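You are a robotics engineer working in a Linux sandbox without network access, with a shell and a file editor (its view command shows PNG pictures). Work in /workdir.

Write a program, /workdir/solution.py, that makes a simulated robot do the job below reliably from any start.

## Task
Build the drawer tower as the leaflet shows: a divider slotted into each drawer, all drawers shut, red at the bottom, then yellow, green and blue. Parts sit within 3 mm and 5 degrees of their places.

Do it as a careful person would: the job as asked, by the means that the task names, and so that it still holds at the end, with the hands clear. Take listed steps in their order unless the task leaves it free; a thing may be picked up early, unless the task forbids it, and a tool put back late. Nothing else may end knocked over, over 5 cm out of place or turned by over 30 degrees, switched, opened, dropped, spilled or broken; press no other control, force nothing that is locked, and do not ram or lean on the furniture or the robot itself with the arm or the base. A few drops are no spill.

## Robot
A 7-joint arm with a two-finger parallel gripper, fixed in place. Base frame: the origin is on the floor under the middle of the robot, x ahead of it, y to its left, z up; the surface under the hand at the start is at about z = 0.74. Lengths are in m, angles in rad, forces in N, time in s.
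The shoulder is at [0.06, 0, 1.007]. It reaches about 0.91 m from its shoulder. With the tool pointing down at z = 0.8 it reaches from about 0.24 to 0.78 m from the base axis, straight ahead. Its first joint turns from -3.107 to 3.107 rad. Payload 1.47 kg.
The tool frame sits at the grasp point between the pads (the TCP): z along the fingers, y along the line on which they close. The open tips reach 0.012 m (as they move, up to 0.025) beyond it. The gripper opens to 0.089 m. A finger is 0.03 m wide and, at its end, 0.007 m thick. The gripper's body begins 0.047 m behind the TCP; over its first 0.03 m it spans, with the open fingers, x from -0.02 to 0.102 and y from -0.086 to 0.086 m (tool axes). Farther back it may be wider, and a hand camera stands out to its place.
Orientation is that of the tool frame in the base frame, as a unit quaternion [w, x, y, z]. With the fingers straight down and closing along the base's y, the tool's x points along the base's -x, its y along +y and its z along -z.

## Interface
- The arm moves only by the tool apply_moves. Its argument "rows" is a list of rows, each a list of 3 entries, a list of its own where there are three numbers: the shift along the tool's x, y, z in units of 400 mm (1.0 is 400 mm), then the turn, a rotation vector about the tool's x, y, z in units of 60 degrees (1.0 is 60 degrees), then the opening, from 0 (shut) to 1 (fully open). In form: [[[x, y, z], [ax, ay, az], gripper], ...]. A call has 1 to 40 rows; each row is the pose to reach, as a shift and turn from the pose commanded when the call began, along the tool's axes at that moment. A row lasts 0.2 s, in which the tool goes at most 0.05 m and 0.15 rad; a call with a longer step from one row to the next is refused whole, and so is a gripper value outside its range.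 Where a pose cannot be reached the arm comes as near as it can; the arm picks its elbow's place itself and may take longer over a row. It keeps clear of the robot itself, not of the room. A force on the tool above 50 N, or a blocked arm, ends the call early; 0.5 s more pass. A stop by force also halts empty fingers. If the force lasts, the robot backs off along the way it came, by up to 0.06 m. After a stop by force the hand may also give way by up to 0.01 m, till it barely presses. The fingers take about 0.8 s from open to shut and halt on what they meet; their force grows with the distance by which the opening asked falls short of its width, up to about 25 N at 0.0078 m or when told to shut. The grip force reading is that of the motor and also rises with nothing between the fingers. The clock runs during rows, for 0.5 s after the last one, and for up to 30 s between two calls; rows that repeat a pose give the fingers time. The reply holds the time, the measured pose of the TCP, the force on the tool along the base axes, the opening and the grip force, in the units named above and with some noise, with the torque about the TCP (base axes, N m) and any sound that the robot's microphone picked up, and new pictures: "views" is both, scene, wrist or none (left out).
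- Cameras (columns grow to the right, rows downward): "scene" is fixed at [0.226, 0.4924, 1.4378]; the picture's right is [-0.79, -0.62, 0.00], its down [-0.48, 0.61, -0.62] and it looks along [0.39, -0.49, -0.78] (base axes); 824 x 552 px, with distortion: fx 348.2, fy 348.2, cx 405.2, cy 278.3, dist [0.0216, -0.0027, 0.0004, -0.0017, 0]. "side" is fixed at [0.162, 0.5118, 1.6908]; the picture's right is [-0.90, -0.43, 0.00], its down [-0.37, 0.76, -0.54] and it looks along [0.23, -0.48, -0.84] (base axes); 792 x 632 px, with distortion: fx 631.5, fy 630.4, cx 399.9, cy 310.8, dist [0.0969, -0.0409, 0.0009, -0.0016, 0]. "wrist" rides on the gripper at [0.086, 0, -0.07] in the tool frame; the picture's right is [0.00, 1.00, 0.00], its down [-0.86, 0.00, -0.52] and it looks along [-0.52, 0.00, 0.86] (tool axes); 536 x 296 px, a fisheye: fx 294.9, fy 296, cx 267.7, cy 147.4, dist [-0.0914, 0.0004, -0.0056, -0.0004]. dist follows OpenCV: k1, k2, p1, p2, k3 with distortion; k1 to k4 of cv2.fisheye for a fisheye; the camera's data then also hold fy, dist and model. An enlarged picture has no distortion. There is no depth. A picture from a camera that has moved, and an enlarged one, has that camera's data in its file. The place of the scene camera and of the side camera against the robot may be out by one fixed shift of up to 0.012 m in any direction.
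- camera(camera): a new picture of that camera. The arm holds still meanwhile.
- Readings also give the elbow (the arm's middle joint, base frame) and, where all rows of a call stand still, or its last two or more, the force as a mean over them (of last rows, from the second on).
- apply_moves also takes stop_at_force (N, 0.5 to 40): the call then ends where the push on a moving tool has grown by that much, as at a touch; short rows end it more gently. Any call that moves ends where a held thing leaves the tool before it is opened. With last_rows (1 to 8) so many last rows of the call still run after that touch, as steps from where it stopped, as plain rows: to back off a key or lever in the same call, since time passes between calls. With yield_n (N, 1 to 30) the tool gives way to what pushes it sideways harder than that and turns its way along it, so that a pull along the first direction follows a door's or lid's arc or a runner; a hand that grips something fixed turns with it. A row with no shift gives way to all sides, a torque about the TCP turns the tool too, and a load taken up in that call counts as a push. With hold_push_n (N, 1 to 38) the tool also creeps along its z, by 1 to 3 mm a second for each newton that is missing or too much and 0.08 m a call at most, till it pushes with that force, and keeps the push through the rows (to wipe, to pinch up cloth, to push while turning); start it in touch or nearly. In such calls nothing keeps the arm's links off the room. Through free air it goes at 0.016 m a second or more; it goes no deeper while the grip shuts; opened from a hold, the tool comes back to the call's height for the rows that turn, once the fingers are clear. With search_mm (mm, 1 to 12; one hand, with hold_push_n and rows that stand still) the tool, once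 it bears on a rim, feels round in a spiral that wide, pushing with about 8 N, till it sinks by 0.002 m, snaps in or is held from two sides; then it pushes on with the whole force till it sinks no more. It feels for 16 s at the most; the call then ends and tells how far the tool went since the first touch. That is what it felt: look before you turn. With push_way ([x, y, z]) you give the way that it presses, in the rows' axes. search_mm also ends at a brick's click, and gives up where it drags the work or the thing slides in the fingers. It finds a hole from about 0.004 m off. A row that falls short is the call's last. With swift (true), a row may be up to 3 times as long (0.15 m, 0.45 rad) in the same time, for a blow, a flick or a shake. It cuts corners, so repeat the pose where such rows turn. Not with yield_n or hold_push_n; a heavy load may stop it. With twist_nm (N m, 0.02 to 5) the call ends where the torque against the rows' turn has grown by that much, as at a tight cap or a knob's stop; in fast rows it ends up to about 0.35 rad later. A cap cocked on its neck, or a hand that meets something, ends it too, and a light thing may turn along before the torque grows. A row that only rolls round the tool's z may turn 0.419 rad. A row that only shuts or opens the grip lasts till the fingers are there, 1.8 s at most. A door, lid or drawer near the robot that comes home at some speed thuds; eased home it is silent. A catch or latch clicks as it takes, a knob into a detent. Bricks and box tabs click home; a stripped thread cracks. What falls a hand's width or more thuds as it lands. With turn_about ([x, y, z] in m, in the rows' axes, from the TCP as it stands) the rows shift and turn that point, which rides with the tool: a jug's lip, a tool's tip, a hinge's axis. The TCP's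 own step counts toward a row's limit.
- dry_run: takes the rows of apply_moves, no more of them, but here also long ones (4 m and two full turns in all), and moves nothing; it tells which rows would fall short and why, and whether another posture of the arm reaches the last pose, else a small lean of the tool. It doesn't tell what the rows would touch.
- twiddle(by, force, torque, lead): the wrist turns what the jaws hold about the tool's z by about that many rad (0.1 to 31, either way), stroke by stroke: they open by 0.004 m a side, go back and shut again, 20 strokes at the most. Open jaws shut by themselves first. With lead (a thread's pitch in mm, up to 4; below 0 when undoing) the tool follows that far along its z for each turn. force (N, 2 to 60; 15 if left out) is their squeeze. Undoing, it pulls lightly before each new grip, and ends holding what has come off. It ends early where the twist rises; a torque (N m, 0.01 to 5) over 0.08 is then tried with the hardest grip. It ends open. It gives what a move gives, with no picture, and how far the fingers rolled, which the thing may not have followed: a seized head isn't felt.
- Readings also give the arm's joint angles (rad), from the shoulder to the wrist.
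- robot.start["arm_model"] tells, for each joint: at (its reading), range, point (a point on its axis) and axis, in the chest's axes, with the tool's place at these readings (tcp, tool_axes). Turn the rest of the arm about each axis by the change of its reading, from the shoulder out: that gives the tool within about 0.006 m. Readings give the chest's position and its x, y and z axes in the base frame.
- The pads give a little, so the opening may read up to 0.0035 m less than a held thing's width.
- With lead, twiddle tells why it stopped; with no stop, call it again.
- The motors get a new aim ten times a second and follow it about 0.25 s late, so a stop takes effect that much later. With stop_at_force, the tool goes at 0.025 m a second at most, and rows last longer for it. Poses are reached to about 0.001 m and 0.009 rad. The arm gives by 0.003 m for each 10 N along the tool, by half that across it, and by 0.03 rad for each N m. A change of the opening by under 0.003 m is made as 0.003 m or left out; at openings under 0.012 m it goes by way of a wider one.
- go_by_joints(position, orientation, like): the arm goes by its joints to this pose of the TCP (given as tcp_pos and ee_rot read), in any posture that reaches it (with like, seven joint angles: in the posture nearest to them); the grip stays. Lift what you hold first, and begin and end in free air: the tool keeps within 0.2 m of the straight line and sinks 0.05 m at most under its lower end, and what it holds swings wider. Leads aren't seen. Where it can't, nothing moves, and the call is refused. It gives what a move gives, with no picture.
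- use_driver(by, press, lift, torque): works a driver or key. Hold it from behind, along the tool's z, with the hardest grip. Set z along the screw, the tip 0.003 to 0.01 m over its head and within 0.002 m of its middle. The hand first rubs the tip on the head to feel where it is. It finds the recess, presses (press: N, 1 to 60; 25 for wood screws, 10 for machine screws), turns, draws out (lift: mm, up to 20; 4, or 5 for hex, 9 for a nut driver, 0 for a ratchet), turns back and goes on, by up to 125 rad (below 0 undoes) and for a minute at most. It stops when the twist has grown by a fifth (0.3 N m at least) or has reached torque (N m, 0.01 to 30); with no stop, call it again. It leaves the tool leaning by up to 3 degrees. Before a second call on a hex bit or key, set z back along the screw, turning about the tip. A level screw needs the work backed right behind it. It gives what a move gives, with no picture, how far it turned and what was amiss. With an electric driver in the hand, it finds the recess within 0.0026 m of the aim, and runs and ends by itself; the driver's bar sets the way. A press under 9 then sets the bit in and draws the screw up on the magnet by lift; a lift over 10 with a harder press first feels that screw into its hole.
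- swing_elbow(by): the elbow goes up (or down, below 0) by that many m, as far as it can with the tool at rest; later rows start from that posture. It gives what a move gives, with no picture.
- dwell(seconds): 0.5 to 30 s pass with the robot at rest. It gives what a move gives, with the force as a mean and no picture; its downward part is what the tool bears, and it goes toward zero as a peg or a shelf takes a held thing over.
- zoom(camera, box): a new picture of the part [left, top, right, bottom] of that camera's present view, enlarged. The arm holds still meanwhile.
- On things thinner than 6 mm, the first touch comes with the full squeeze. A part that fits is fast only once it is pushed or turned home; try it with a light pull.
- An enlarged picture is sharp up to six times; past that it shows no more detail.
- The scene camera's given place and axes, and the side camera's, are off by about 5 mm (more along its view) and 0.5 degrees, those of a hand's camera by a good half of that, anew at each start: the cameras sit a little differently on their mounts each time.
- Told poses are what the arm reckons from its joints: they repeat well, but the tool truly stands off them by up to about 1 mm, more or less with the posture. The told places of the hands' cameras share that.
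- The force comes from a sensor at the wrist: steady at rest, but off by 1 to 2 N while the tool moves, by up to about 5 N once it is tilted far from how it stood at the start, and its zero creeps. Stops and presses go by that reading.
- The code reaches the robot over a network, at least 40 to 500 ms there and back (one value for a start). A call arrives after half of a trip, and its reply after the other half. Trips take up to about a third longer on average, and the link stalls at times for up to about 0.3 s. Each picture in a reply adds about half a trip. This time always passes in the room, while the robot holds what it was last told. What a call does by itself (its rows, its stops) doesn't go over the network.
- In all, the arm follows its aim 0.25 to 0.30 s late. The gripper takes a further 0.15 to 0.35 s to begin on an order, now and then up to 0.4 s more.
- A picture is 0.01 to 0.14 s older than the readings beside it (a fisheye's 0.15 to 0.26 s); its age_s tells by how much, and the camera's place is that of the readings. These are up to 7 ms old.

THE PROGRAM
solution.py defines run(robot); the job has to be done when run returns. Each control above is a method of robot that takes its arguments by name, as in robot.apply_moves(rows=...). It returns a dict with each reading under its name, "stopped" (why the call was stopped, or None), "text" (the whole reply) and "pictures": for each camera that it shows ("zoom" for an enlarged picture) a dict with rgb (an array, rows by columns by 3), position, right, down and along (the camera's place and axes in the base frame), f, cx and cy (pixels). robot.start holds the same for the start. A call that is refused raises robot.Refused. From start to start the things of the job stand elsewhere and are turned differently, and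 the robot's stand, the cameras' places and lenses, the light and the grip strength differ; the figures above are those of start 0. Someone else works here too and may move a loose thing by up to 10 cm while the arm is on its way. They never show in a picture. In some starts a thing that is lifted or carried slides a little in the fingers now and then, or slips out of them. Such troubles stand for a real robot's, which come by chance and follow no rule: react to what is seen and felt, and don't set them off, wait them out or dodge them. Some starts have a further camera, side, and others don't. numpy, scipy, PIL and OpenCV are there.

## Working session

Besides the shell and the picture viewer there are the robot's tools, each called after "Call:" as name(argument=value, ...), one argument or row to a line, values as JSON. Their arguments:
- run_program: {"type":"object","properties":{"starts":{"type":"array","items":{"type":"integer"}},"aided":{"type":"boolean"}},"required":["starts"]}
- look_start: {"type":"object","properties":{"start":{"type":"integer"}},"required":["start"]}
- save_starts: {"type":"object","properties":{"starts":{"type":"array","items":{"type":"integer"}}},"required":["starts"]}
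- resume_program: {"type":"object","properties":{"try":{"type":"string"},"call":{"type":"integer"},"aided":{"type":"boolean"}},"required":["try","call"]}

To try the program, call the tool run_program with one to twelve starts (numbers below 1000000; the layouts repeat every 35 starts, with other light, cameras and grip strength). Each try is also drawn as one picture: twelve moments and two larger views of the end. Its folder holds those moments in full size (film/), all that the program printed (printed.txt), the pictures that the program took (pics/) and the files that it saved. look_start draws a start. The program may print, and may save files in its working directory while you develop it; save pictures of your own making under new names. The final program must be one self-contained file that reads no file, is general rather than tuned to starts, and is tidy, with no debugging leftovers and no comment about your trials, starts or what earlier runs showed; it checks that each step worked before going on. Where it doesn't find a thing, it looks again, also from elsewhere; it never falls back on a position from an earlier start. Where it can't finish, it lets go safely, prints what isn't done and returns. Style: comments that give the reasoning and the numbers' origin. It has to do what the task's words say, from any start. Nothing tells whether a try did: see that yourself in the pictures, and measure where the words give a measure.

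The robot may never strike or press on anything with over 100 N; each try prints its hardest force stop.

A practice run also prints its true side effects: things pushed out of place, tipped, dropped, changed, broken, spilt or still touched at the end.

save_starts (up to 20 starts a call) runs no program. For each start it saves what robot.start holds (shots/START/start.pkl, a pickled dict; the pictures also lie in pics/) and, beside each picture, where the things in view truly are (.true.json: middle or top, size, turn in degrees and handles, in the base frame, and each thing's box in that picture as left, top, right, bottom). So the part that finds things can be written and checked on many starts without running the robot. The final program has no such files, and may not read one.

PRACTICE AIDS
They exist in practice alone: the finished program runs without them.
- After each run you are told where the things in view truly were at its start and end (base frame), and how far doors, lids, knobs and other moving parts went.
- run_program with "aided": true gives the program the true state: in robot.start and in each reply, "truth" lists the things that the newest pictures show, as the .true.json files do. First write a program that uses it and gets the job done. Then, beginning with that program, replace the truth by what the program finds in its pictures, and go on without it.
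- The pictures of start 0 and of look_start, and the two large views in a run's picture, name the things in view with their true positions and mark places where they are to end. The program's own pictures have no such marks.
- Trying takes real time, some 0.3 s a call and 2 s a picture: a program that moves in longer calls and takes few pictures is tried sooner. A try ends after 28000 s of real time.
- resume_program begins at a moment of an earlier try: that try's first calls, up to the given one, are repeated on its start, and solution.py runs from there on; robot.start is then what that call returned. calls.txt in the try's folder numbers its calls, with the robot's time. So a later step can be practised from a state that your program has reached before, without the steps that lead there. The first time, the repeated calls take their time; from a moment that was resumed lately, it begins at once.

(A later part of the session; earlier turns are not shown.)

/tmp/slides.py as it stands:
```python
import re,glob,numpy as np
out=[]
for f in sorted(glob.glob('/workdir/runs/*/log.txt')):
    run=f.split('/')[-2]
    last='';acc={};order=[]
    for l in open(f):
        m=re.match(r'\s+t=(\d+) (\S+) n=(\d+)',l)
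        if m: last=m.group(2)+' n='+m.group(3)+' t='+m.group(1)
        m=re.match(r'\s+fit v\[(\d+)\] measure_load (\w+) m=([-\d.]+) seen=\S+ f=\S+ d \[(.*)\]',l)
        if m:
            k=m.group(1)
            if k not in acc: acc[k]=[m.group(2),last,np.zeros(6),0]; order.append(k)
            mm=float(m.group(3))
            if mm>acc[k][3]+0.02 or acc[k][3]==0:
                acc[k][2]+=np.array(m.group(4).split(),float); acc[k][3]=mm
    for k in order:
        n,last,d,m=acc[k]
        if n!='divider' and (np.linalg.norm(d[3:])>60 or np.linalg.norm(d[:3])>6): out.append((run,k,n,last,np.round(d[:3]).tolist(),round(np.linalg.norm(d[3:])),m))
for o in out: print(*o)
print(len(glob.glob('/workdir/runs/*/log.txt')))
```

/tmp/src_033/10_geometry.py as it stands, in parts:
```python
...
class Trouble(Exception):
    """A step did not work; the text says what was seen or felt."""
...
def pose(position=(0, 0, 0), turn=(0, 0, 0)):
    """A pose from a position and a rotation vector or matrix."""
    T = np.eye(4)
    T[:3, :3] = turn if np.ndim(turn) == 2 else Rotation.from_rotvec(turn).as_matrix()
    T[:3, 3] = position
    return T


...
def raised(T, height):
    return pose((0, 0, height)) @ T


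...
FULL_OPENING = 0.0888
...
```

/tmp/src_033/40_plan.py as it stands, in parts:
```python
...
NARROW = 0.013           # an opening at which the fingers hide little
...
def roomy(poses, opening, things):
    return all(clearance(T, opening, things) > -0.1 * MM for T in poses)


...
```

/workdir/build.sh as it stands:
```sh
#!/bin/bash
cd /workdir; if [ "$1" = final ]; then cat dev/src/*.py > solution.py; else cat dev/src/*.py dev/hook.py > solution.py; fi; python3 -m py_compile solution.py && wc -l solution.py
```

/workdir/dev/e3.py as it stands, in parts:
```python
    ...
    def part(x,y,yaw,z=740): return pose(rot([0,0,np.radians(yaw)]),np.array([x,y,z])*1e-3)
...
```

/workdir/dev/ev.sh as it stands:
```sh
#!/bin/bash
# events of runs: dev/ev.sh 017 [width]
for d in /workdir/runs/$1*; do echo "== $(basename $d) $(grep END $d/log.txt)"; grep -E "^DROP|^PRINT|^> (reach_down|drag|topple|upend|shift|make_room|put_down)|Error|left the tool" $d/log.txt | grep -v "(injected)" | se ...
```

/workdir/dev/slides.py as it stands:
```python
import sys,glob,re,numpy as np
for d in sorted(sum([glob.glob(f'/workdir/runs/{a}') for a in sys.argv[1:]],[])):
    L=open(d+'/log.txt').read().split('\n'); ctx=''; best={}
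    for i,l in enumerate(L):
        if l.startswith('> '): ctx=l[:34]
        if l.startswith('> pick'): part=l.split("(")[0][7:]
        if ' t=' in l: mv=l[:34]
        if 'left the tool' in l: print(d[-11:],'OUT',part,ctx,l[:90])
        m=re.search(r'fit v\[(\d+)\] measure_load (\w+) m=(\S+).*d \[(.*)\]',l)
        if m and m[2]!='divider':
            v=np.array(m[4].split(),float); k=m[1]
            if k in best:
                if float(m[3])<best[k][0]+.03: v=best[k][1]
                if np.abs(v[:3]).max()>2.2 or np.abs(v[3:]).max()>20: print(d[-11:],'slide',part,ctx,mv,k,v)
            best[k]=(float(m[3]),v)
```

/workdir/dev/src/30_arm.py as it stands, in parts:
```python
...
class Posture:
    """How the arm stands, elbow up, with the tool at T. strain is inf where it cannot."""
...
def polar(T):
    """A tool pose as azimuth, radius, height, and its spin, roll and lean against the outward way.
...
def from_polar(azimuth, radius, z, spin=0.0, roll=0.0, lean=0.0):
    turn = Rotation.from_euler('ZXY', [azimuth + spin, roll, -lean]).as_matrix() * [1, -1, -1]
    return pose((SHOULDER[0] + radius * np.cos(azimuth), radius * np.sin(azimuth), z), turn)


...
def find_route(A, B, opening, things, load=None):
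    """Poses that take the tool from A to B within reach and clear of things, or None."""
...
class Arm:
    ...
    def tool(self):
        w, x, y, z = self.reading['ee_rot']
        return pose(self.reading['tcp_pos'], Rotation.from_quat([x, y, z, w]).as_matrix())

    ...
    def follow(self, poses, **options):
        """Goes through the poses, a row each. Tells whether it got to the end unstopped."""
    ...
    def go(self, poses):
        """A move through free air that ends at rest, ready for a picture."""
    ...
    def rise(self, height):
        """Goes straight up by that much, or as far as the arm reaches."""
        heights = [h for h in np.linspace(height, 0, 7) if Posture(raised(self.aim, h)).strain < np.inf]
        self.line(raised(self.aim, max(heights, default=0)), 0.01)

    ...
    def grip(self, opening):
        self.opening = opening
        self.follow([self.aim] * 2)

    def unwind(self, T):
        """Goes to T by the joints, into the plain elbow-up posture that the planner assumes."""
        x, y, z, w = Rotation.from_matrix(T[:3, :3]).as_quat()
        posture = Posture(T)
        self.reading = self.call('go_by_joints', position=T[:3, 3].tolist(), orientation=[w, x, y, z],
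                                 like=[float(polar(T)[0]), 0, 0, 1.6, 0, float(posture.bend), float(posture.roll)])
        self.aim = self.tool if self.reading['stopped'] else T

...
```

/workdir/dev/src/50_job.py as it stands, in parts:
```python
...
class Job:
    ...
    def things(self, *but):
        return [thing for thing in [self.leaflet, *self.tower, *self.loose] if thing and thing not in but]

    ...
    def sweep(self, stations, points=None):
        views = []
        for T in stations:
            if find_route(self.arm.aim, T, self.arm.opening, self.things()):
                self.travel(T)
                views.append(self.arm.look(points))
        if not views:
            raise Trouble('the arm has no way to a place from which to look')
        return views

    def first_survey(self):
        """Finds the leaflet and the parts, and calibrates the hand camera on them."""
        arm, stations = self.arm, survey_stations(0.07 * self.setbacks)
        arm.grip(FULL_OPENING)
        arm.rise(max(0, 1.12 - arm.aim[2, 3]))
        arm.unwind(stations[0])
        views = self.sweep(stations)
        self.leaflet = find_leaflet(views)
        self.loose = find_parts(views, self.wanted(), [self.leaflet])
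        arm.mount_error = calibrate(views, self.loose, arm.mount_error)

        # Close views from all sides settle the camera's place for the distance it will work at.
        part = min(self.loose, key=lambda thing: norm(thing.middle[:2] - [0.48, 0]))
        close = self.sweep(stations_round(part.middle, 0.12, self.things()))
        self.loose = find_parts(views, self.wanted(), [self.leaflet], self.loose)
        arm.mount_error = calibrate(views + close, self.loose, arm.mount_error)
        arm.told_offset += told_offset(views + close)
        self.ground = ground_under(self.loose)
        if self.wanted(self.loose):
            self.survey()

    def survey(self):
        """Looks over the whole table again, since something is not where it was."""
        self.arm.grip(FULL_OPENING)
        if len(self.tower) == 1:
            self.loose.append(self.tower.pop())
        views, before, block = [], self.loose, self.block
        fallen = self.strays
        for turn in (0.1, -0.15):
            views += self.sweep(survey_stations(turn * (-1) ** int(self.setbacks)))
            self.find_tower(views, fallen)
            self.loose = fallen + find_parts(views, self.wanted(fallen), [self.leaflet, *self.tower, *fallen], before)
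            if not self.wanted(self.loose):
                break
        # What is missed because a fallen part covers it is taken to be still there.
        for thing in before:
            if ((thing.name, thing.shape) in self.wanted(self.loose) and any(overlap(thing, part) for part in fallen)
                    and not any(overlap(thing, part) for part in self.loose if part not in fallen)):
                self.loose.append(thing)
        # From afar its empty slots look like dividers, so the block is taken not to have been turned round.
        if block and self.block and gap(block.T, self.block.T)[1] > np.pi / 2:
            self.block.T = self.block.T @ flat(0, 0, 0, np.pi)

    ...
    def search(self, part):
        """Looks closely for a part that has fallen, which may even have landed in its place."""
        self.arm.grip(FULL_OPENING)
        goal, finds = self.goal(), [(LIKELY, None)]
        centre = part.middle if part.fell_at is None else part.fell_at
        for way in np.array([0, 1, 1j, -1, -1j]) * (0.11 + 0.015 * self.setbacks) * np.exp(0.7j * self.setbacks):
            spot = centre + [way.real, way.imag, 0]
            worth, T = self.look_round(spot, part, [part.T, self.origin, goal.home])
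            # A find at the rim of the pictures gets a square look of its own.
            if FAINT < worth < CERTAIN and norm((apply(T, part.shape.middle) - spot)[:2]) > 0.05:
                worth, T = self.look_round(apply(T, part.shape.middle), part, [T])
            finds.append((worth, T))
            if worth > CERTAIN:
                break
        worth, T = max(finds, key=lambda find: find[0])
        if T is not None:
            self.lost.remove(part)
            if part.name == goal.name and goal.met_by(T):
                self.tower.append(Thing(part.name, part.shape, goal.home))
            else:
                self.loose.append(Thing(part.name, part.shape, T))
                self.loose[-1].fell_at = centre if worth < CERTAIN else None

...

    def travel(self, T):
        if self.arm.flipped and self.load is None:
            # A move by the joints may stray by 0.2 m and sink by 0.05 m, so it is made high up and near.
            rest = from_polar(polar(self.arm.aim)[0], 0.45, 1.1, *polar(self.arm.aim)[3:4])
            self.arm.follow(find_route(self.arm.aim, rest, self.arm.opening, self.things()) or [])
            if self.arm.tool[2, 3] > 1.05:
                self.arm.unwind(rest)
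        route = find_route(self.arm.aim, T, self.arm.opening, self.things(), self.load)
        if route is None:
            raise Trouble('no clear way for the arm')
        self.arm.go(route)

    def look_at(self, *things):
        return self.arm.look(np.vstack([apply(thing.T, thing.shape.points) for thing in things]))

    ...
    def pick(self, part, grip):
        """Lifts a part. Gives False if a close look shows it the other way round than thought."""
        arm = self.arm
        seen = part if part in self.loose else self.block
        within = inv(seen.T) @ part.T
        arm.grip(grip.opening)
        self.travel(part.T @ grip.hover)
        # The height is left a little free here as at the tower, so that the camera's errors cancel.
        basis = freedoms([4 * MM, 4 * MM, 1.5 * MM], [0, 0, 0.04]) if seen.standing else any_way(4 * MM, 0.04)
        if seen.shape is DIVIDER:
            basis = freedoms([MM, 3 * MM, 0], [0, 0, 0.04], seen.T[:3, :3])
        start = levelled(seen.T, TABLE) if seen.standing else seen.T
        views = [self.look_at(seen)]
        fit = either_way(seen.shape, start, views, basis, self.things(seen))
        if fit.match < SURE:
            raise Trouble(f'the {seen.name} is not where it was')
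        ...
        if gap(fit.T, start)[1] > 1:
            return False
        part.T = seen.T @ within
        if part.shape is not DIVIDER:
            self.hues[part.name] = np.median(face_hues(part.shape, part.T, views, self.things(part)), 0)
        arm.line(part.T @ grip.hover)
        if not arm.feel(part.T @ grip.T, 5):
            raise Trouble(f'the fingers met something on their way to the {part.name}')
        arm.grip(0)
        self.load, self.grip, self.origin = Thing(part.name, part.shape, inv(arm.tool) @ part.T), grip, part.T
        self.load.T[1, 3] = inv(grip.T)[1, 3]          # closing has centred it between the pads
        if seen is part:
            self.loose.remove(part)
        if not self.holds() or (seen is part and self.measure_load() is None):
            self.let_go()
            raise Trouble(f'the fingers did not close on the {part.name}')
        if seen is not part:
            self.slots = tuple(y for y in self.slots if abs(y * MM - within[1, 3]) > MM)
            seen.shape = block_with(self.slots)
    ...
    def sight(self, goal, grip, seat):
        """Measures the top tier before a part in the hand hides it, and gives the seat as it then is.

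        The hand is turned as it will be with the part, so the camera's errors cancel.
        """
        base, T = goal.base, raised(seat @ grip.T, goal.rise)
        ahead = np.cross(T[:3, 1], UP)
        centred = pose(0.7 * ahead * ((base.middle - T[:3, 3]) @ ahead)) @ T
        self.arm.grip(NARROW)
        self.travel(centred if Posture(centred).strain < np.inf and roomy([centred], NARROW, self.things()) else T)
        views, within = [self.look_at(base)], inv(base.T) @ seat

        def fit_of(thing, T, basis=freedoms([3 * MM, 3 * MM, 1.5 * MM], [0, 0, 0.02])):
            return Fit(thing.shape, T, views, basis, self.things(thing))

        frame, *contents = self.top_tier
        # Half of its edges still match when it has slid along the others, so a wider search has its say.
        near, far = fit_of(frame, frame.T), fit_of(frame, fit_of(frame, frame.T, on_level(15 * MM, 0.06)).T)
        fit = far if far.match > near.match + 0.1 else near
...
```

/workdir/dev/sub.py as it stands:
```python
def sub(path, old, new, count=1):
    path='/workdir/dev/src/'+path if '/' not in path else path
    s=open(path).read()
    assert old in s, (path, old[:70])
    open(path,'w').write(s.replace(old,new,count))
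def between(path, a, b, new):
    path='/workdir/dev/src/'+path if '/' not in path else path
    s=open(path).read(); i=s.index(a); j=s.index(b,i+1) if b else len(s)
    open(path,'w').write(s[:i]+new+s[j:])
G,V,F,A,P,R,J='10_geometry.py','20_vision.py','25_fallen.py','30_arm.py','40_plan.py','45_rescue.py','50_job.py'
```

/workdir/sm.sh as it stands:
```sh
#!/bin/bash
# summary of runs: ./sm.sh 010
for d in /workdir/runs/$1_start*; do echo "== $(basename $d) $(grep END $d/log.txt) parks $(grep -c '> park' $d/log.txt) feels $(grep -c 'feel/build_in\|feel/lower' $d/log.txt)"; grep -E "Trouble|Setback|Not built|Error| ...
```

Call:
run_program(
  starts=[81,84,70,71,72,73],
)

```text
start 81: the program ran to its end; ended at 862 s after 383 calls; force stops 0; side effects: none; picture: runs/034_start81/film.png
truly, at the start (base frame, m): weighted foot plate middle [0.415, -0.06, 0.749], turned -148.0 degrees; tier frame middle [0.383, 0.118, 0.763], turned 19.0 degrees; red stacking drawer middle [0.613, -0.346, 0.757], turned -85.0 degrees; black divider middle [0.455, -0.524, 0.758], turned -77.0 degrees; tier frame middle [0.576, 0.115, 0.763], turned -133.0 degrees; yellow stacking drawer middle [0.461, -0.212, 0.757], turned -83.0 degrees; black divider middle [0.49, -0.515, 0.758], turned -77.0 degrees; tier frame middle [0.587, 0.308, 0.763], turned 32.0 degrees; green stacking drawer middle [0.631, -0.182, 0.757], turned -178.0 degrees; black divider middle [0.525, -0.507, 0.758], turned -77.0 degrees; tier frame middle [0.581, -0.04, 0.763], turned -88.0 degrees; blue stacking drawer middle [0.446, -0.366, 0.757], turned -60.0 degrees; black divider middle [0.56, -0.499, 0.758], turned -77.0 degrees; tower top cover middle [0.709, -0.463, 0.754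], turned -91.0 degrees; divider block middle [0.507, -0.511, 0.746], turned -77.0 degrees
truly, at the end (base frame, m): weighted foot plate middle [0.415, -0.06, 0.749], turned -148.0 degrees; tier frame middle [0.415, -0.059, 0.815], turned 32.0 degrees; red stacking drawer middle [0.422, -0.071, 0.772], turned 32.0 degrees; black divider middle [0.414, -0.06, 0.772], turned 32.0 degrees; tier frame middle [0.415, -0.059, 0.855], turned 32.0 degrees; yellow stacking drawer middle [0.421, -0.07, 0.812], turned 32.0 degrees; black divider middle [0.415, -0.059, 0.852], turned 32.0 degrees; tier frame middle [0.415, -0.059, 0.895], turned 32.0 degrees; green stacking drawer middle [0.422, -0.07, 0.852], turned 32.0 degrees; black divider middle [0.414, -0.059, 0.812], turned 32.0 degrees; tier frame middle [0.415, -0.059, 0.775], turned 32.0 degrees; blue stacking drawer middle [0.422, -0.07, 0.892], turned 32.0 degrees; black divider middle [0.414, -0.059, 0.892], turned 32.0 degrees; tower top cover middle [0.415, -0.059, 0.926], turned 32.0 degrees
truly, parts that move: door lever turns from 0 (shut) to 40 (open) degrees: -0 at the start, -0 to -0 on the way, -0 at the end

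start 84: the program ran to its end; ended at 1031 s after 537 calls; force stops 0; side effects: none; picture: runs/034_start84/film.png
truly, at the start (base frame, m): weighted foot plate middle [0.687, 0.055, 0.749], turned -104.0 degrees; tier frame middle [0.521, 0.031, 0.763], turned -75.0 degrees; red stacking drawer middle [0.684, -0.255, 0.757], turned -99.0 degrees; black divider middle [0.437, -0.354, 0.758], turned -89.0 degrees; tier frame middle [0.672, 0.236, 0.763], turned -144.0 degrees; yellow stacking drawer middle [0.493, -0.103, 0.757], turned -84.0 degrees; black divider middle [0.473, -0.354, 0.758], turned -89.0 degrees; tier frame middle [0.509, 0.35, 0.763], turned -79.0 degrees; green stacking drawer middle [0.664, -0.112, 0.757], turned -82.0 degrees; black divider middle [0.509, -0.354, 0.758], turned -89.0 degrees; tier frame middle [0.506, 0.197, 0.763], turned 0.0 degrees; blue stacking drawer middle [0.514, -0.231, 0.757], turned -94.0 degrees; black divider middle [0.545, -0.353, 0.758], turned -89.0 degrees; tower top cover middle [0.757, -0.387, 0.754], turned 76.0 degrees
truly, at the end (base frame, m): weighted foot plate middle [0.687, 0.055, 0.749], turned -104.0 degrees; tier frame middle [0.687, 0.056, 0.775], turned -104.0 degrees; red stacking drawer middle [0.674, 0.059, 0.772], turned -104.0 degrees; black divider middle [0.687, 0.057, 0.892], turned -103.0 degrees; tier frame middle [0.687, 0.056, 0.855], turned -104.0 degrees; yellow stacking drawer middle [0.674, 0.059, 0.812], turned -104.0 degrees; black divider middle [0.687, 0.056, 0.852], turned -103.0 degrees; tier frame middle [0.687, 0.056, 0.895], turned -104.0 degrees; green stacking drawer middle [0.675, 0.06, 0.852], turned -104.0 degrees; black divider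 middle [0.687, 0.056, 0.812], turned -104.0 degrees; tier frame middle [0.687, 0.056, 0.815], turned -104.0 degrees; blue stacking drawer middle [0.674, 0.06, 0.892], turned -104.0 degrees; black divider middle [0.687, 0.056, 0.772], turned -104.0 degrees; tower top cover middle [0.687, 0.056, 0.926], turned 77.0 degrees
truly, parts that move: door lever turns from 0 (shut) to 40 (open) degrees: -0 at the start, -0 to -0 on the way, -0 at the end

start 70: the program ran to its end; ended at 674 s after 361 calls; force stops 0; side effects: none; picture: runs/034_start70/film.png
truly, at the start (base frame, m): weighted foot plate middle [0.597, 0.064, 0.749], turned -155.0 degrees; tier frame middle [0.429, 0.179, 0.763], turned -89.0 degrees; red stacking drawer middle [0.653, -0.266, 0.757], turned 22.0 degrees; black divider middle [0.343, -0.362, 0.758], turned -87.0 degrees; tier frame middle [0.43, 0.035, 0.763], turned 142.0 degrees; yellow stacking drawer middle [0.424, -0.12, 0.757], turned -87.0 degrees; black divider middle [0.379, -0.36, 0.758], turned -87.0 degrees; tier frame middle [0.606, 0.253, 0.763], turned 2.0 degrees; green stacking drawer middle [0.62, -0.091, 0.757], turned -88.0 degrees; black divider middle [0.415, -0.358, 0.758], turned -87.0 degrees; tier frame middle [0.459, 0.416, 0.763], turned -66.0 degrees; blue stacking drawer middle [0.403, -0.239, 0.757], turned -97.0 degrees; black divider middle [0.451, -0.356, 0.758], turned -87.0 degrees; tower top cover middle [0.603, -0.435, 0.754], turned 60.0 degrees; divider block middle [0.397, -0.359, 0.746], turned -87.0 degrees
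truly, at the end (base frame, m): weighted foot plate middle [0.597, 0.064, 0.749], turned -155.0 degrees; tier frame middle [0.597, 0.065, 0.855], turned 25.0 degrees; red stacking drawer middle [0.603, 0.053, 0.772], turned 25.0 degrees; black divider middle [0.598, 0.065, 0.892], turned 25.0 degrees; tier frame middle [0.597, 0.065, 0.775], turned 25.0 degrees; yellow stacking drawer middle [0.604, 0.053, 0.812], turned 25.0 degrees; black divider middle [0.597, 0.064, 0.852], turned 25.0 degrees; tier frame middle [0.597, 0.065, 0.815], turned 25.0 degrees; green stacking drawer middle [0.603, 0.053, 0.852], turned 25.0 degrees; black divider middle [0.598, 0.065, 0.812], turned 25.0 degrees; tier frame middle [0.597, 0.065, 0.895], turned 25.0 degrees; blue stacking drawer middle [0.603, 0.053, 0.892], turned 25.0 degrees; black divider middle [0.598, 0.065, 0.772], turned 25.0 degrees; tower top cover middle [0.597, 0.065, 0.926], turned 25.0 degrees

start 71: the program ran to its end; ended at 813 s after 437 calls; force stops 0; side effects: none; picture: runs/034_start71/film.png
truly, at the start (base frame, m): weighted foot plate middle [0.451, 0.024, 0.749], turned -36.0 degrees; tier frame middle [0.349, 0.185, 0.763], turned -78.0 degrees; red stacking drawer middle [0.544, -0.239, 0.757], turned -89.0 degrees; black divider middle [0.36, -0.384, 0.758], turned -81.0 degrees; tier frame middle [0.528, 0.17, 0.763], turned -95.0 degrees; yellow stacking drawer middle [0.356, -0.124, 0.757], turned -93.0 degrees; black divider middle [0.396, -0.379, 0.758], turned -81.0 degrees; tier frame middle [0.363, 0.361, 0.763], turned 42.0 degrees; green stacking drawer middle [0.549, -0.126, 0.757], turned -90.0 degrees; black divider middle [0.431, -0.373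, 0.758], turned -81.0 degrees; tier frame middle [0.546, 0.357, 0.763], turned -7.0 degrees; blue stacking drawer middle [0.36, -0.244, 0.757], turned -91.0 degrees; black divider middle [0.467, -0.367, 0.758], turned -81.0 degrees; tower top cover middle [0.708, -0.265, 0.754], turned -177.0 degrees; divider block middle [0.414, -0.376, 0.746], turned -81.0 degrees
truly, at the end (base frame, m): weighted foot plate middle [0.451, 0.024, 0.749], turned -36.0 degrees; tier frame middle [0.451, 0.024, 0.815], turned 144.0 degrees; red stacking drawer middle [0.459, 0.034, 0.772], turned 144.0 degrees; black divider middle [0.45, 0.024, 0.892], turned -36.0 degrees; tier frame middle [0.451, 0.024, 0.775], turned 144.0 degrees; yellow stacking drawer middle [0.459, 0.035, 0.812], turned 144.0 degrees; black divider middle [0.451, 0.024, 0.852], turned -36.0 degrees; tier frame middle [0.451, 0.024, 0.895], turned 144.0 degrees; green stacking drawer middle [0.459, 0.035, 0.852], turned 144.0 degrees; black divider middle [0.451, 0.024, 0.812], turned -36.0 degrees; tier frame middle [0.451, 0.024, 0.855], turned 144.0 degrees; blue stacking drawer middle [0.458, 0.035, 0.892], turned 144.0 degrees; black divider middle [0.452, 0.023, 0.772], turned -36.0 degrees; tower top cover middle [0.451, 0.024, 0.926], turned 144.0 degrees

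start 72: the program ran to its end; ended at 792 s after 404 calls; force stops 0; side effects: none; picture: runs/034_start72/film.png
truly, at the start (base frame, m): weighted foot plate middle [0.705, -0.071, 0.749], turned -116.0 degrees; tier frame middle [0.478, 0.067, 0.763], turned -58.0 degrees; red stacking drawer middle [0.712, -0.38, 0.757], turned 164.0 degrees; black divider middle [0.474, -0.455, 0.758], turned -90.0 degrees; tier frame middle [0.678, 0.07, 0.763], turned -95.0 degrees; yellow stacking drawer middle [0.504, -0.185, 0.757], turned -108.0 degrees; black divider middle [0.51, -0.455, 0.758], turned -90.0 degrees; tier frame middle [0.546, 0.299, 0.763], turned -92.0 degrees; green stacking drawer middle [0.714, -0.219, 0.757], turned -98.0 degrees; black divider middle [0.546, -0.455, 0.758], turned -90.0 degrees; tier frame middle [0.733, 0.212, 0.763], turned 93.0 degrees; blue stacking drawer middle [0.527, -0.321, 0.757], turned -79.0 degrees; black divider middle [0.582, -0.455, 0.758], turned -90.0 degrees; tower top cover middle [0.732, -0.553, 0.754], turned 125.0 degrees
truly, at the end (base frame, m): weighted foot plate middle [0.704, -0.071, 0.749], turned -116.0 degrees; tier frame middle [0.705, -0.072, 0.815], turned -116.0 degrees; red stacking drawer middle [0.693, -0.066, 0.772], turned -116.0 degrees; black divider middle [0.704, -0.072, 0.892], turned -116.0 degrees; tier frame middle [0.705, -0.072, 0.775], turned -116.0 degrees; yellow stacking drawer middle [0.693, -0.066, 0.812], turned -116.0 degrees; black divider middle [0.705, -0.072, 0.812], turned -116.0 degrees; tier frame middle [0.705, -0.072, 0.855], turned -116.0 degrees; green stacking drawer middle [0.693, -0.067, 0.852], turned -116.0 degrees;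 black divider middle [0.705, -0.072, 0.772], turned -116.0 degrees; tier frame middle [0.704, -0.072, 0.895], turned -116.0 degrees; blue stacking drawer middle [0.692, -0.066, 0.892], turned -116.0 degrees; black divider middle [0.705, -0.074, 0.852], turned 64.0 degrees; tower top cover middle [0.704, -0.072, 0.926], turned -116.0 degrees
truly, parts that move: door lever turns from 0 (shut) to 40 (open) degrees: -0 at the start, -0 to -0 on the way, -0 at the end

start 73: the program ran to its end; ended at 1152 s after 472 calls; force stops 0; side effects: none; picture: runs/034_start73/film.png
truly, at the start (base frame, m): weighted foot plate middle [0.535, 0.025, 0.749], turned -43.0 degrees; tier frame middle [0.338, 0.155, 0.763], turned -132.0 degrees; red stacking drawer middle [0.575, -0.265, 0.757], turned -78.0 degrees; black divider middle [0.331, -0.367, 0.758], turned -100.0 degrees; tier frame middle [0.514, 0.185, 0.763], turned -113.0 degrees; yellow stacking drawer middle [0.35, -0.093, 0.757], turned -51.0 degrees; black divider middle [0.366, -0.374, 0.758], turned -100.0 degrees; tier frame middle [0.354, 0.439, 0.763], turned -150.0 degrees; green stacking drawer middle [0.529, -0.133, 0.757], turned -90.0 degrees; black divider middle [0.401, -0.38, 0.758], turned -100.0 degrees; tier frame middle [0.531, 0.365, 0.763], turned 23.0 degrees; blue stacking drawer middle [0.401, -0.241, 0.757], turned -92.0 degrees; black divider middle [0.437, -0.387, 0.758], turned -100.0 degrees; tower top cover middle [0.676, -0.408, 0.754], turned -14.0 degrees; divider block middle [0.384, -0.377, 0.746], turned -100.0 degrees
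truly, at the end (base frame, m): weighted foot plate middle [0.535, 0.025, 0.749], turned -43.0 degrees; tier frame middle [0.535, 0.024, 0.815], turned 137.0 degrees; red stacking drawer middle [0.544, 0.034, 0.772], turned 137.0 degrees; black divider middle [0.534, 0.025, 0.892], turned -43.0 degrees; tier frame middle [0.535, 0.025, 0.775], turned 137.0 degrees; yellow stacking drawer middle [0.543, 0.034, 0.812], turned 137.0 degrees; black divider middle [0.534, 0.025, 0.852], turned -43.0 degrees; tier frame middle [0.535, 0.025, 0.895], turned 137.0 degrees; green stacking drawer middle [0.543, 0.034, 0.852], turned 137.0 degrees; black divider middle [0.534, 0.024, 0.812], turned -42.0 degrees; tier frame middle [0.535, 0.024, 0.855], turned 137.0 degrees; blue stacking drawer middle [0.543, 0.034, 0.892], turned 137.0 degrees; black divider middle [0.535, 0.024, 0.772], turned -43.0 degrees; tower top cover middle [0.534, 0.025, 0.926], turned -43.0 degrees; drawer tower leaflet middle [0.776, 0.04, 0.873], turned -103.0 degrees
```

```bash
cd /workdir; dev/ev.sh 034 100; ./sm.sh 034 | grep ==; python3 /tmp/slides.py | grep ^034; for s in 81 84; do grep "measure_load divider" runs/034_start$s/log.txt | awk '{print $2,$5,$10,$11,$12}' | tr '\n' ';'; echo; done
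```

```text
== 034_start70 END 14 clock 673.9 cpu 62
The tower is built.;
== 034_start71 END 14 clock 812.9 cpu 74
Setback: the blue drawer has swung down in the fingers.;[put_down];The tower is built.;
== 034_start72 END 14 clock 791.8 cpu 67
[shift];[shift];[shift];The tower is built.;
== 034_start73 END 14 clock 1152.0 cpu 96

NATURAL t=145;Setback: a move ended early: stopped in row 27: the held thing left the tool.;f 0.57 tilt 0.00 [535.  25. 775.];[shift];Setback: the frame is not where it was.;[shift];The tower is built.;
== 034_start81 END 14 clock 861.8 cpu 67
[shift];The tower is built.;
== 034_start84 END 14 clock 1031.4 cpu 111

NATURAL t=182;Setback: a move ended early: stopped in row 7: the held thing left the tool.;f 0.53 tilt 0.01 [ 544. -353.  758.];
NATURAL t=652;Setback: a move ended early: stopped in row 22: the held thing left the tool.;f -0.08 tilt 0.06 [674. -34. 966.];f 0.56 tilt 1.52 [633. -74. 741.];[reach_down];Setback: the arm has no way to a place from which to look.;f 0.69 tilt 1.57 [630. -63. 742.];[reach_down];f 0.57 tilt 0.01 [ 630. -163.  754.];The tower is built.;
== 034_start70 END 14 clock 673.9 cpu 62 parks 0 feels 28
== 034_start71 END 14 clock 812.9 cpu 74 parks 1 feels 28
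== 034_start72 END 14 clock 791.8 cpu 67 parks 3 feels 27
== 034_start73 END 14 clock 1152.0 cpu 96 parks 2 feels 25
== 034_start81 END 14 clock 861.8 cpu 67 parks 1 feels 28
== 034_start84 END 14 clock 1031.4 cpu 111 parks 0 feels 26
034_start71 18 frame go/travel n=29 t=120 [0.0, -1.0, -6.0] 39 0.63
034_start71 97 drawer go/pick n=10 t=608 [0.0, -8.0, -38.0] 404 0.64
034_start73 125 drawer go/travel n=53 t=956 [0.0, -1.0, -5.0] 63 0.74
034_start81 66 frame go/travel n=48 t=456 [-0.0, -0.0, -6.0] 31 0.54
034_start81 118 cover go/pick n=9 t=827 [0.0, -0.0, -13.0] 4 0.73
034_start84 26 drawer go/travel n=18 t=148 [-0.0, -1.0, -5.0] 72 0.69
v[33] m=0.85 0. -0. 0.;v[34] m=0.78 0. -0. 0.;v[35] m=0.83 -0.1 0. -0.;v[36] m=0.68 0.2 0. -0.;v[57] m=0.86 0. -0.2 0.;v[58] m=0.86 0.5 0. 0.;v[59] m=0.85 0. 0.1 0.;v[60] m=0.61 0. 0.1 -0.;v[81] m=0.88 -0.2 0. -0.;v[82] m=0.85 0.3 0. 0.;v[83] m=0.84 0.1 0. -0.;v[84] m=0.62 0. -0.2 0.;v[105] m=0.87 0. -0.1 0.;v[106] m=0.86 0.2 0. -0.;v[107] m=0.84 0. 0.1 0.;v[108] m=0.64 0.3 0. -0.;
v[49] m=0.76 0. 0.4 0.;v[50] m=0.87 0. 0.1 0.;v[51] m=0.77 0.4 0. 0.;v[52] m=0.78 0.2 0. -0.;v[53] m=0.63 0.2 0. 0.;v[75] m=0.87 0.1 0. 0.;v[76] m=0.80 0. 0. 0.;v[77] m=0.82 0. 0.1 -0.;v[78] m=0.77 0. -0.1 0.;v[99] m=0.87 0. 0.2 0.;v[100] m=0.71 0. 0.3 -0.;v[101] m=0.82 0. -0.1 -0.;v[102] m=0.74 0. 0.3 -0.;v[124] m=0.84 0.2 0. 0.;v[159] m=0.89 1.1 0.7 -0.5;v[159] m=0.89 0. -0.2 -0.2;v[166] m=0.73 -0.1 0. -0.;v[167] m=0.91 0. -0. -0.;v[168] m=0.74 0. 0.3 0.;v[169] m=0.82 0. 0. 0.;v[170] m=0.72 0.3 0. 0.;
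```

```bash
cd /workdir; f=runs/034_start84/log.txt; n=$(grep -n "no way to a place" $f | cut -d: -f1); sed -n "$((n-32)),$((n+12))p" $f | cut -c1-190
```

```text
  t=709 grip/survey n=2 z=1.0828 err [-0.1 -0.1  0.2 -0.   0.   1.7] F [0.4, -0.1, 0.1] w 0.0887 j3 0.34 j6 1.45 j7 -2.08  
  t=718 go/travel n=34 z=1.1408 err [ 0.2  0.4  0.8 -0.4  0.7  2.2] F [-0.1, -0.6, 0.2] w 0.0887 j3 -0.05 j6 0.84 j7 0.02  
  t=721 go/travel n=11 z=1.1403 err [ 0.6  0.   0.3  2.9  0.2 -2.4] F [0.2, -0.4, -0.1] w 0.0887 j3 0.11 j6 0.84 j7 -0.03  
  t=724 go/travel n=12 z=1.2002 err [-0.3 -0.3  0.2 -0.6  5.3  3. ] F [0.3, -0.4, 0.4] w 0.0887 j3 0.14 j6 0.54 j7 -0.16  
  t=727 go/travel n=12 z=1.1400 err [-0.1  0.4  0.  -3.8  1.2  1.4] F [0.4, 0.0, 0.3] w 0.0887 j3 0.27 j6 0.84 j7 -0.09  
  t=731 go/travel n=12 z=1.1999 err [-0.1  0.2 -0.1  2.3 -1.2 -3.4] F [0.3, 0.2, -0.1] w 0.0887 j3 0.25 j6 0.55 j7 -0.27  
  t=734 go/travel n=12 z=1.1396 err [ 0.2 -0.4 -0.4  2.   1.8  0.6] F [0.3, 0.2, 0.0] w 0.0887 j3 0.43 j6 0.85 j7 -0.15  
  t=737 go/travel n=11 z=1.1404 err [-0.4 -0.1  0.4 -2.9  0.5 -1.9] F [0.3, 0.4, -0.2] w 0.0887 j3 0.60 j6 0.87 j7 -0.22  
  t=738 swing j3 0.60 -> 0.30 [ 0.1 -0.1  0. ] 
  t=741 go/travel n=12 z=1.0594 err [-0.4 -0.  -0.6 -1.6  1.4 -3.2] F [0.5, 0.4, -0.2] w 0.0887 j3 0.04 j6 1.16 j7 -0.76  
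  t=746 go/travel n=16 z=1.0601 err [-0.2 -0.3  0.1  0.7  3.  -0.8] F [0.3, -0.1, 0.0] w 0.0887 j3 -0.02 j6 1.10 j7 0.01  
  t=750 go/travel n=16 z=1.0599 err [ 0.   0.  -0.1  1.2 -2.6  0.8] F [0.0, -0.3, 0.1] w 0.0887 j3 -0.09 j6 1.17 j7 0.79  
    fit v[133, 134, 135, 136, 137, 138, 139, 140, 141, 142] find_tower frame m=0.69 seen=1.89 f=335 d [-0.4 -0.   0.   0.   0.  -0.5]
  M [-0.2  2.4 -6.3  5.8  8.9 -6.7] [('leaflet', [940.5, -8.2], -87.9), ('plate', [686.1, 54.1], -103.9), ('frame', [686.4, 54.7], -103.9), ('red drawer', [673.9, 58.1], -103.4), ('divider',
> stand_up divider  cpu 83
> lay_out divider  cpu 83
> reach_down divider  ('grip', array([ 3.4, 27.6, 15.5]), 0.0) cpu 88
  t=759 grip/reach_down n=2 z=1.0599 err [ 0.   0.  -0.1  2.7 -3.9  1. ] F [0.2, -0.3, 0.2] w 0.0355 j3 -0.09 j6 1.17 j7 0.79  
  t=765 go/travel n=25 z=0.8080 err [-0.2  0.5 -0.2 -1.  -1.2  4.6] F [0.1, 0.0, -0.1] w 0.0355 j3 0.14 j6 0.83 j7 1.49  
    fit v[143] reach_down divider m=0.67 seen=0.58 f=1086 d [-0.7 -0.1  1.1 -0.1  4.6  0.2]
  t=766 go/line n=2 z=0.8081 err [-0.7 -0.3 -0.1 -1.  -1.2  0.1] F [0.0, -0.1, -0.2] w 0.0355 j3 0.14 j6 0.83 j7 1.48  
  t=769 feel/reach_down n=12 z=0.7668 err [ 0.2  0.2  4.2 -2.3  0.3  0.2] F [0.5, -0.1, 0.6] w 0.0355 j3 0.16 j6 0.74 j7 1.49 stopped in row 12: the force on the tool changed by as much as w
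  t=770 reach_down/w n=1 z=0.7667 err [ 0.1  0.   1.4 -2.3  0.3  0.2] F [0.2, 0.1, 2.1] w 0.0355 j3 0.16 j6 0.74 j7 1.49  
  t=772 grip/reach_down n=2 z=0.7672 err [ 0.1 -0.2  1.9 -5.1  0.6  0.2] F [-1.5, 0.3, 4.9] w 0.0281 j3 0.15 j6 0.75 j7 1.49  
  t=774 go/line n=9 z=0.8423 err [ 0.  -0.8  0.  -2.4  0.2  1.7] F [0.2, 0.1, 0.1] w 0.0281 j3 0.15 j6 0.91 j7 1.50  
  t=790 go/travel n=66 z=0.8466 err [-0.7  0.1 -0.5 -1.   1.  -1.1] F [0.0, -0.2, 0.1] w 0.0281 j3 0.40 j6 0.73 j7 -2.48  
> set_down cpu 89
  t=795 feel/set_down n=20 z=0.7673 err [ 0.3 -0.1 -0.1 -0.9  1.  -3.1] F [0.4, -0.1, 0.2] w 0.0281 j3 0.33 j6 0.56 j7 -2.39 stopped in row 20: the force on the tool changed by as much as wa
  t=796 grip/let_go n=2 z=0.7672 err [ 0.   0.  -0.1 -0.9  1.  -3.1] F [0.2, -0.2, 0.3] w 0.0355 j3 0.33 j6 0.56 j7 -2.39  
  t=798 go/line n=6 z=0.8122 err [-0.5 -0.3 -0.1 -0.9  1.  -3.1] F [0.3, -0.5, 0.0] w 0.0355 j3 0.38 j6 0.65 j7 -2.44  
> search divider cpu 89
  t=800 grip/search n=2 z=0.8123 err [-0.2 -0.6  0.   1.1  0.5 -2.9] F [-0.1, -1.9, -0.2] w 0.0887 j3 0.38 j6 0.65 j7 -2.44  
PRINT Setback: the arm has no way to a place from which to look.
> regroup cpu 92
  t=804 grip/free_hand n=2 z=0.8123 err [-0.2 -0.5  0.   1.1  0.5 -2.9] F [0.1, -1.9, 0.0] w 0.0887 j3 0.38 j6 0.65 j7 -2.44  
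  t=806 go/line n=7 z=0.8723 err [-0.3  0.3  0.  -0.9  1.  -3.1] F [0.3, -0.4, 0.0] w 0.0887 j3 0.43 j6 0.78 j7 -2.50  
> search divider cpu 92
  t=807 grip/search n=2 z=0.8720 err [-0.2  0.1 -0.3 -0.9  1.  -3.1] F [0.5, -0.3, 0.0] w 0.0887 j3 0.43 j6 0.78 j7 -2.50  
  t=818 go/travel n=50 z=0.9296 err [ 0.5 -0.  -0.4  1.8  0.8 -3.2] F [0.2, -0.2, 0.0] w 0.0887 j3 -0.28 j6 1.09 j7 2.09  
  t=823 go/travel n=18 z=0.9304 err [-0.  -0.1  0.4 -1.8  0.8 -1.6] F [0.2, -0.3, 0.0] w 0.0887 j3 -0.08 j6 1.15 j7 0.70  
  t=828 go/travel n=18 z=0.9302 err [ 0.5  0.2 -0.2  0.1 -2.5  1. ] F [0.4, -0.2, 0.3] w 0.0887 j3 0.12 j6 0.78 j7 -0.69  
  t=832 go/travel n=19 z=0.9089 err [ 0.1 -0.2 -0.1  2.9  0.6 -2.6] F [0.3, 0.0, 0.1] w 0.0887 j3 0.16 j6 0.35 j7 -2.13  
PRINT found w 0.69 tilt 1.57 [630. -63. 742.]
> survey cpu 96
  t=836 grip/survey n=2 z=0.9089 err [ 0.2 -0.2 -0.1  2.9  0.6 -2.6] F [0.3, -0.2, 0.4] w 0.0887 j3 0.16 j6 0.35 j7 -2.13  
```

```bash
cd /workdir/dev; cat > /tmp/ed.py <<'E'
from sub import *
between(J,"    def travel(self, T):","    def look_at(self",'''    def travel(self, T, opening=None):
        """Goes to T by a clear way. The fingers narrow before that, but widen only once they are there."""
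        arm = self.arm
        if opening is not None and opening < arm.opening:
            arm.grip(opening)
        if arm.flipped and self.load is None:
            # A move by the joints may stray by 0.2 m and sink by 0.05 m, so it is made high up and near.
            rest = from_polar(polar(arm.aim)[0], 0.45, 1.1, *polar(arm.aim)[3:4])
            arm.follow(find_route(arm.aim, rest, arm.opening, self.things()) or [])
            if arm.tool[2, 3] > 1.05:
                arm.unwind(rest)
        route = find_route(arm.aim, T, arm.opening, self.things(), self.load)
        if route is None:
            raise Trouble('no clear way for the arm')
        arm.go(route)
        if opening is not None and opening > arm.opening:
            arm.grip(opening)

''')
sub(J,"""                self.travel(T)
                views.append""","""                self.travel(T, FULL_OPENING)
                views.append""")
sub(J,"""        arm.grip(FULL_OPENING)
        arm.rise(max(0, 1.12""","""        arm.rise(max(0, 1.12""")
sub(J,"""since something is not where it was.\"\"\"
        self.arm.grip(FULL_OPENING)
""","""since something is not where it was.\"\"\"
""")
sub(J,"""have landed in its place.\"\"\"
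        self.arm.grip(FULL_OPENING)
""","""have landed in its place.\"\"\"
""")
sub(J,"""        arm.grip(grip.opening)
        self.travel(part.T @ grip.hover)
""","""        self.travel(part.T @ grip.hover, grip.opening)
""")
sub(J,"""        self.arm.grip(NARROW)
        self.travel(centred if Posture(centred).strain < np.inf and roomy([centred], NARROW, self.things()) else T)
""","""        if Posture(centred).strain < np.inf and roomy([centred], NARROW, self.things()):
            T = centred
        self.travel(T, NARROW)
""")
sub(J,"""        arm.grip(grip.opening)
        self.travel(knob @ grip.hover)
""","""        self.travel(knob @ grip.hover, grip.opening)
""")
sub(J,"""        arm.grip(grip.opening)
        self.travel(pose(back) @ at)
""","""        self.travel(pose(back) @ at, grip.opening)
""")
sub(J,"""        arm.grip(0)
        self.travel(raised(tool, 0.04))
""","""        self.travel(raised(tool, 0.04), 0)
""")
sub(J,"""        arm.grip(0)
        self.travel(raised(start, 0.04))
""","""        self.travel(raised(start, 0.04), 0)
""")
E
PYTHONPATH=.:$PYTHONPATH python3 /tmp/ed.py; cd ..; ./build.sh; grep -n "\.grip(" dev/src/*.py; cat dev/src/10_geometry.py | sed -n 1,30p; sed -n 195,268p dev/src/10_geometry.py
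```

```text
2383 solution.py
dev/src/50_job.py:211:            arm.grip(opening)
dev/src/50_job.py:223:            arm.grip(opening)
dev/src/50_job.py:312:        arm.grip(0)
dev/src/50_job.py:332:        arm.grip(self.grip.opening)
dev/src/50_job.py:457:            arm.grip(0)
dev/src/50_job.py:459:            arm.grip(grip.opening)
dev/src/50_job.py:564:        arm.grip(0)
dev/src/50_job.py:570:            arm.grip(grip.opening)
dev/src/50_job.py:693:            self.arm.grip(max(self.arm.width, NARROW))
"""Builds the drawer tower: on the foot plate, four times frame, drawer and divider, then the cover.

Every part is modelled as a few boxes. The hand camera finds the parts by matching the edges of
these models, and measures each part again in the fingers. A small planner picks a grip that the
arm can reach both on the table and at the tower. Parts are lowered by touch and checked by sight.
After any setback the table is surveyed anew, and a fallen part is searched for and stood up again.
Lengths are in m, save for the tables of dimensions, which are in mm.
"""
import itertools
from contextlib import suppress
from functools import lru_cache

import cv2
import numpy as np
from scipy import fft
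from scipy.spatial.transform import Rotation

MM = 1e-3
TABLE = 0.74                     # height of the table top, as given for the job
UP = np.array([0.0, 0.0, 1.0])
inv = np.linalg.inv
norm = np.linalg.norm


class Trouble(Exception):
    """A step did not work; the text says what was seen or felt."""


# ---------------------------------------------------------------- poses (4 x 4 matrices)

                [0, 97, 183, 270, 299], pitch=6 * MM)
EASEL = Solid([[-210, 210, 0, 160, -5, 300]])
LEAFLET_LEAN = pose((0, 0, 5 * MM), (-np.radians(30), 0, 0))


def same_poses(shape, T):
    """The poses in which a part looks and fits just as it does at T."""
    poses = [T, T @ flat(0, 0, 0, np.pi)] if shape.two_way else [T]
    return poses + ([U @ pose((0, 0, shape.size[2]), (np.pi, 0, 0)) for U in poses] if shape is DIVIDER else [])


def alike(shape, A, B, distance, angle):
    return any(d < distance and a < angle for d, a in (gap(A, T) for T in same_poses(shape, B)))


@lru_cache(None)
def block_with(slots):
    """The block with dividers in these slots."""
    return Shape([[-42, 42, -72, 72, 0, 12.6]] + [[-31.6, 31.6, y - 1.2, y + 1.2, 12.6, 32] for y in slots],
                 [12.6, 32] if slots else [12.6], two_way=set(slots) == {-y for y in slots})


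TIP_BY_OPENING = ([0, 12.7, 26.7, 44, 70.8, 88.8], [24.3, 25, 24.6, 23.4, 18, 12.2])
FULL_OPENING = 0.0888


def tip_reach(opening):
    """How far the tips stand out beyond the TCP; measured by touching the table."""
    return np.interp(opening / MM, *TIP_BY_OPENING) * MM


@lru_cache(None)
def hand(opening_mm):
    """The gripper in the tool frame, from its given outline and from pictures of it."""
    y, tip = opening_mm / 2, tip_reach(opening_mm * MM) / MM
    link = 57 + 0.36 * opening_mm
    return Solid(mirror_y([-15, 15, y, y + 7.5, tip - 42, tip])              # pads
                 + mirror_y([-8, 8, y + 7, y + 14.5, tip - 42, tip - 8])     # their backs
                 + mirror_y([-14, 14, y, y + 22, -47, tip - 42])             # knuckles
                 + [[-7, 7, -link, link, -90, tip - 55], [-27, 27, -55, 55, -150, -47]])


# The camera with its bracket, the box opposite it, and the flange.
HAND_FITTINGS = Solid([[66, 103, -22, 22, -92, -52], [30, 80, -10, 10, -118, -80],
                       [-55, -27, -18, 18, -112, -70], [-40, 40, -40, 40, -200, -120]])


@lru_cache(None)
def hand_points(opening_mm):
    """Points all over the hand, and the room each needs: little for the fingers, known best."""
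    gripper = hand(opening_mm)
    fingers = Solid(gripper.boxes[:4]).skin(8 * MM)
    rest = np.vstack([Solid(gripper.boxes[4:]).skin(18 * MM), HAND_FITTINGS.skin(18 * MM)])
    return np.vstack([fingers, rest]), np.r_[np.full(len(fingers), 2 * MM), np.full(len(rest), 8 * MM)]


class Thing:
    """A part or a piece of furniture with its pose, as last seen."""

    def __init__(self, name, shape, T):
        self.name, self.shape, self.T = name, shape, T
        self.fell_at = None              # where to search again, while this pose is a doubtful find
        self.pushes = 0                  # how often, as a drawer, it has had to be pushed home again
        self.match = 0.0                 # of the picture that gave this pose in the hand

    @property
    def middle(self):
        return apply(self.T, self.shape.middle)

    @property
    def standing(self):
        """Whether it stands upright on the table itself."""
        return tilt_of(self.T) < 0.035 and self.T[2, 3] < TABLE + 2.5 * MM
```

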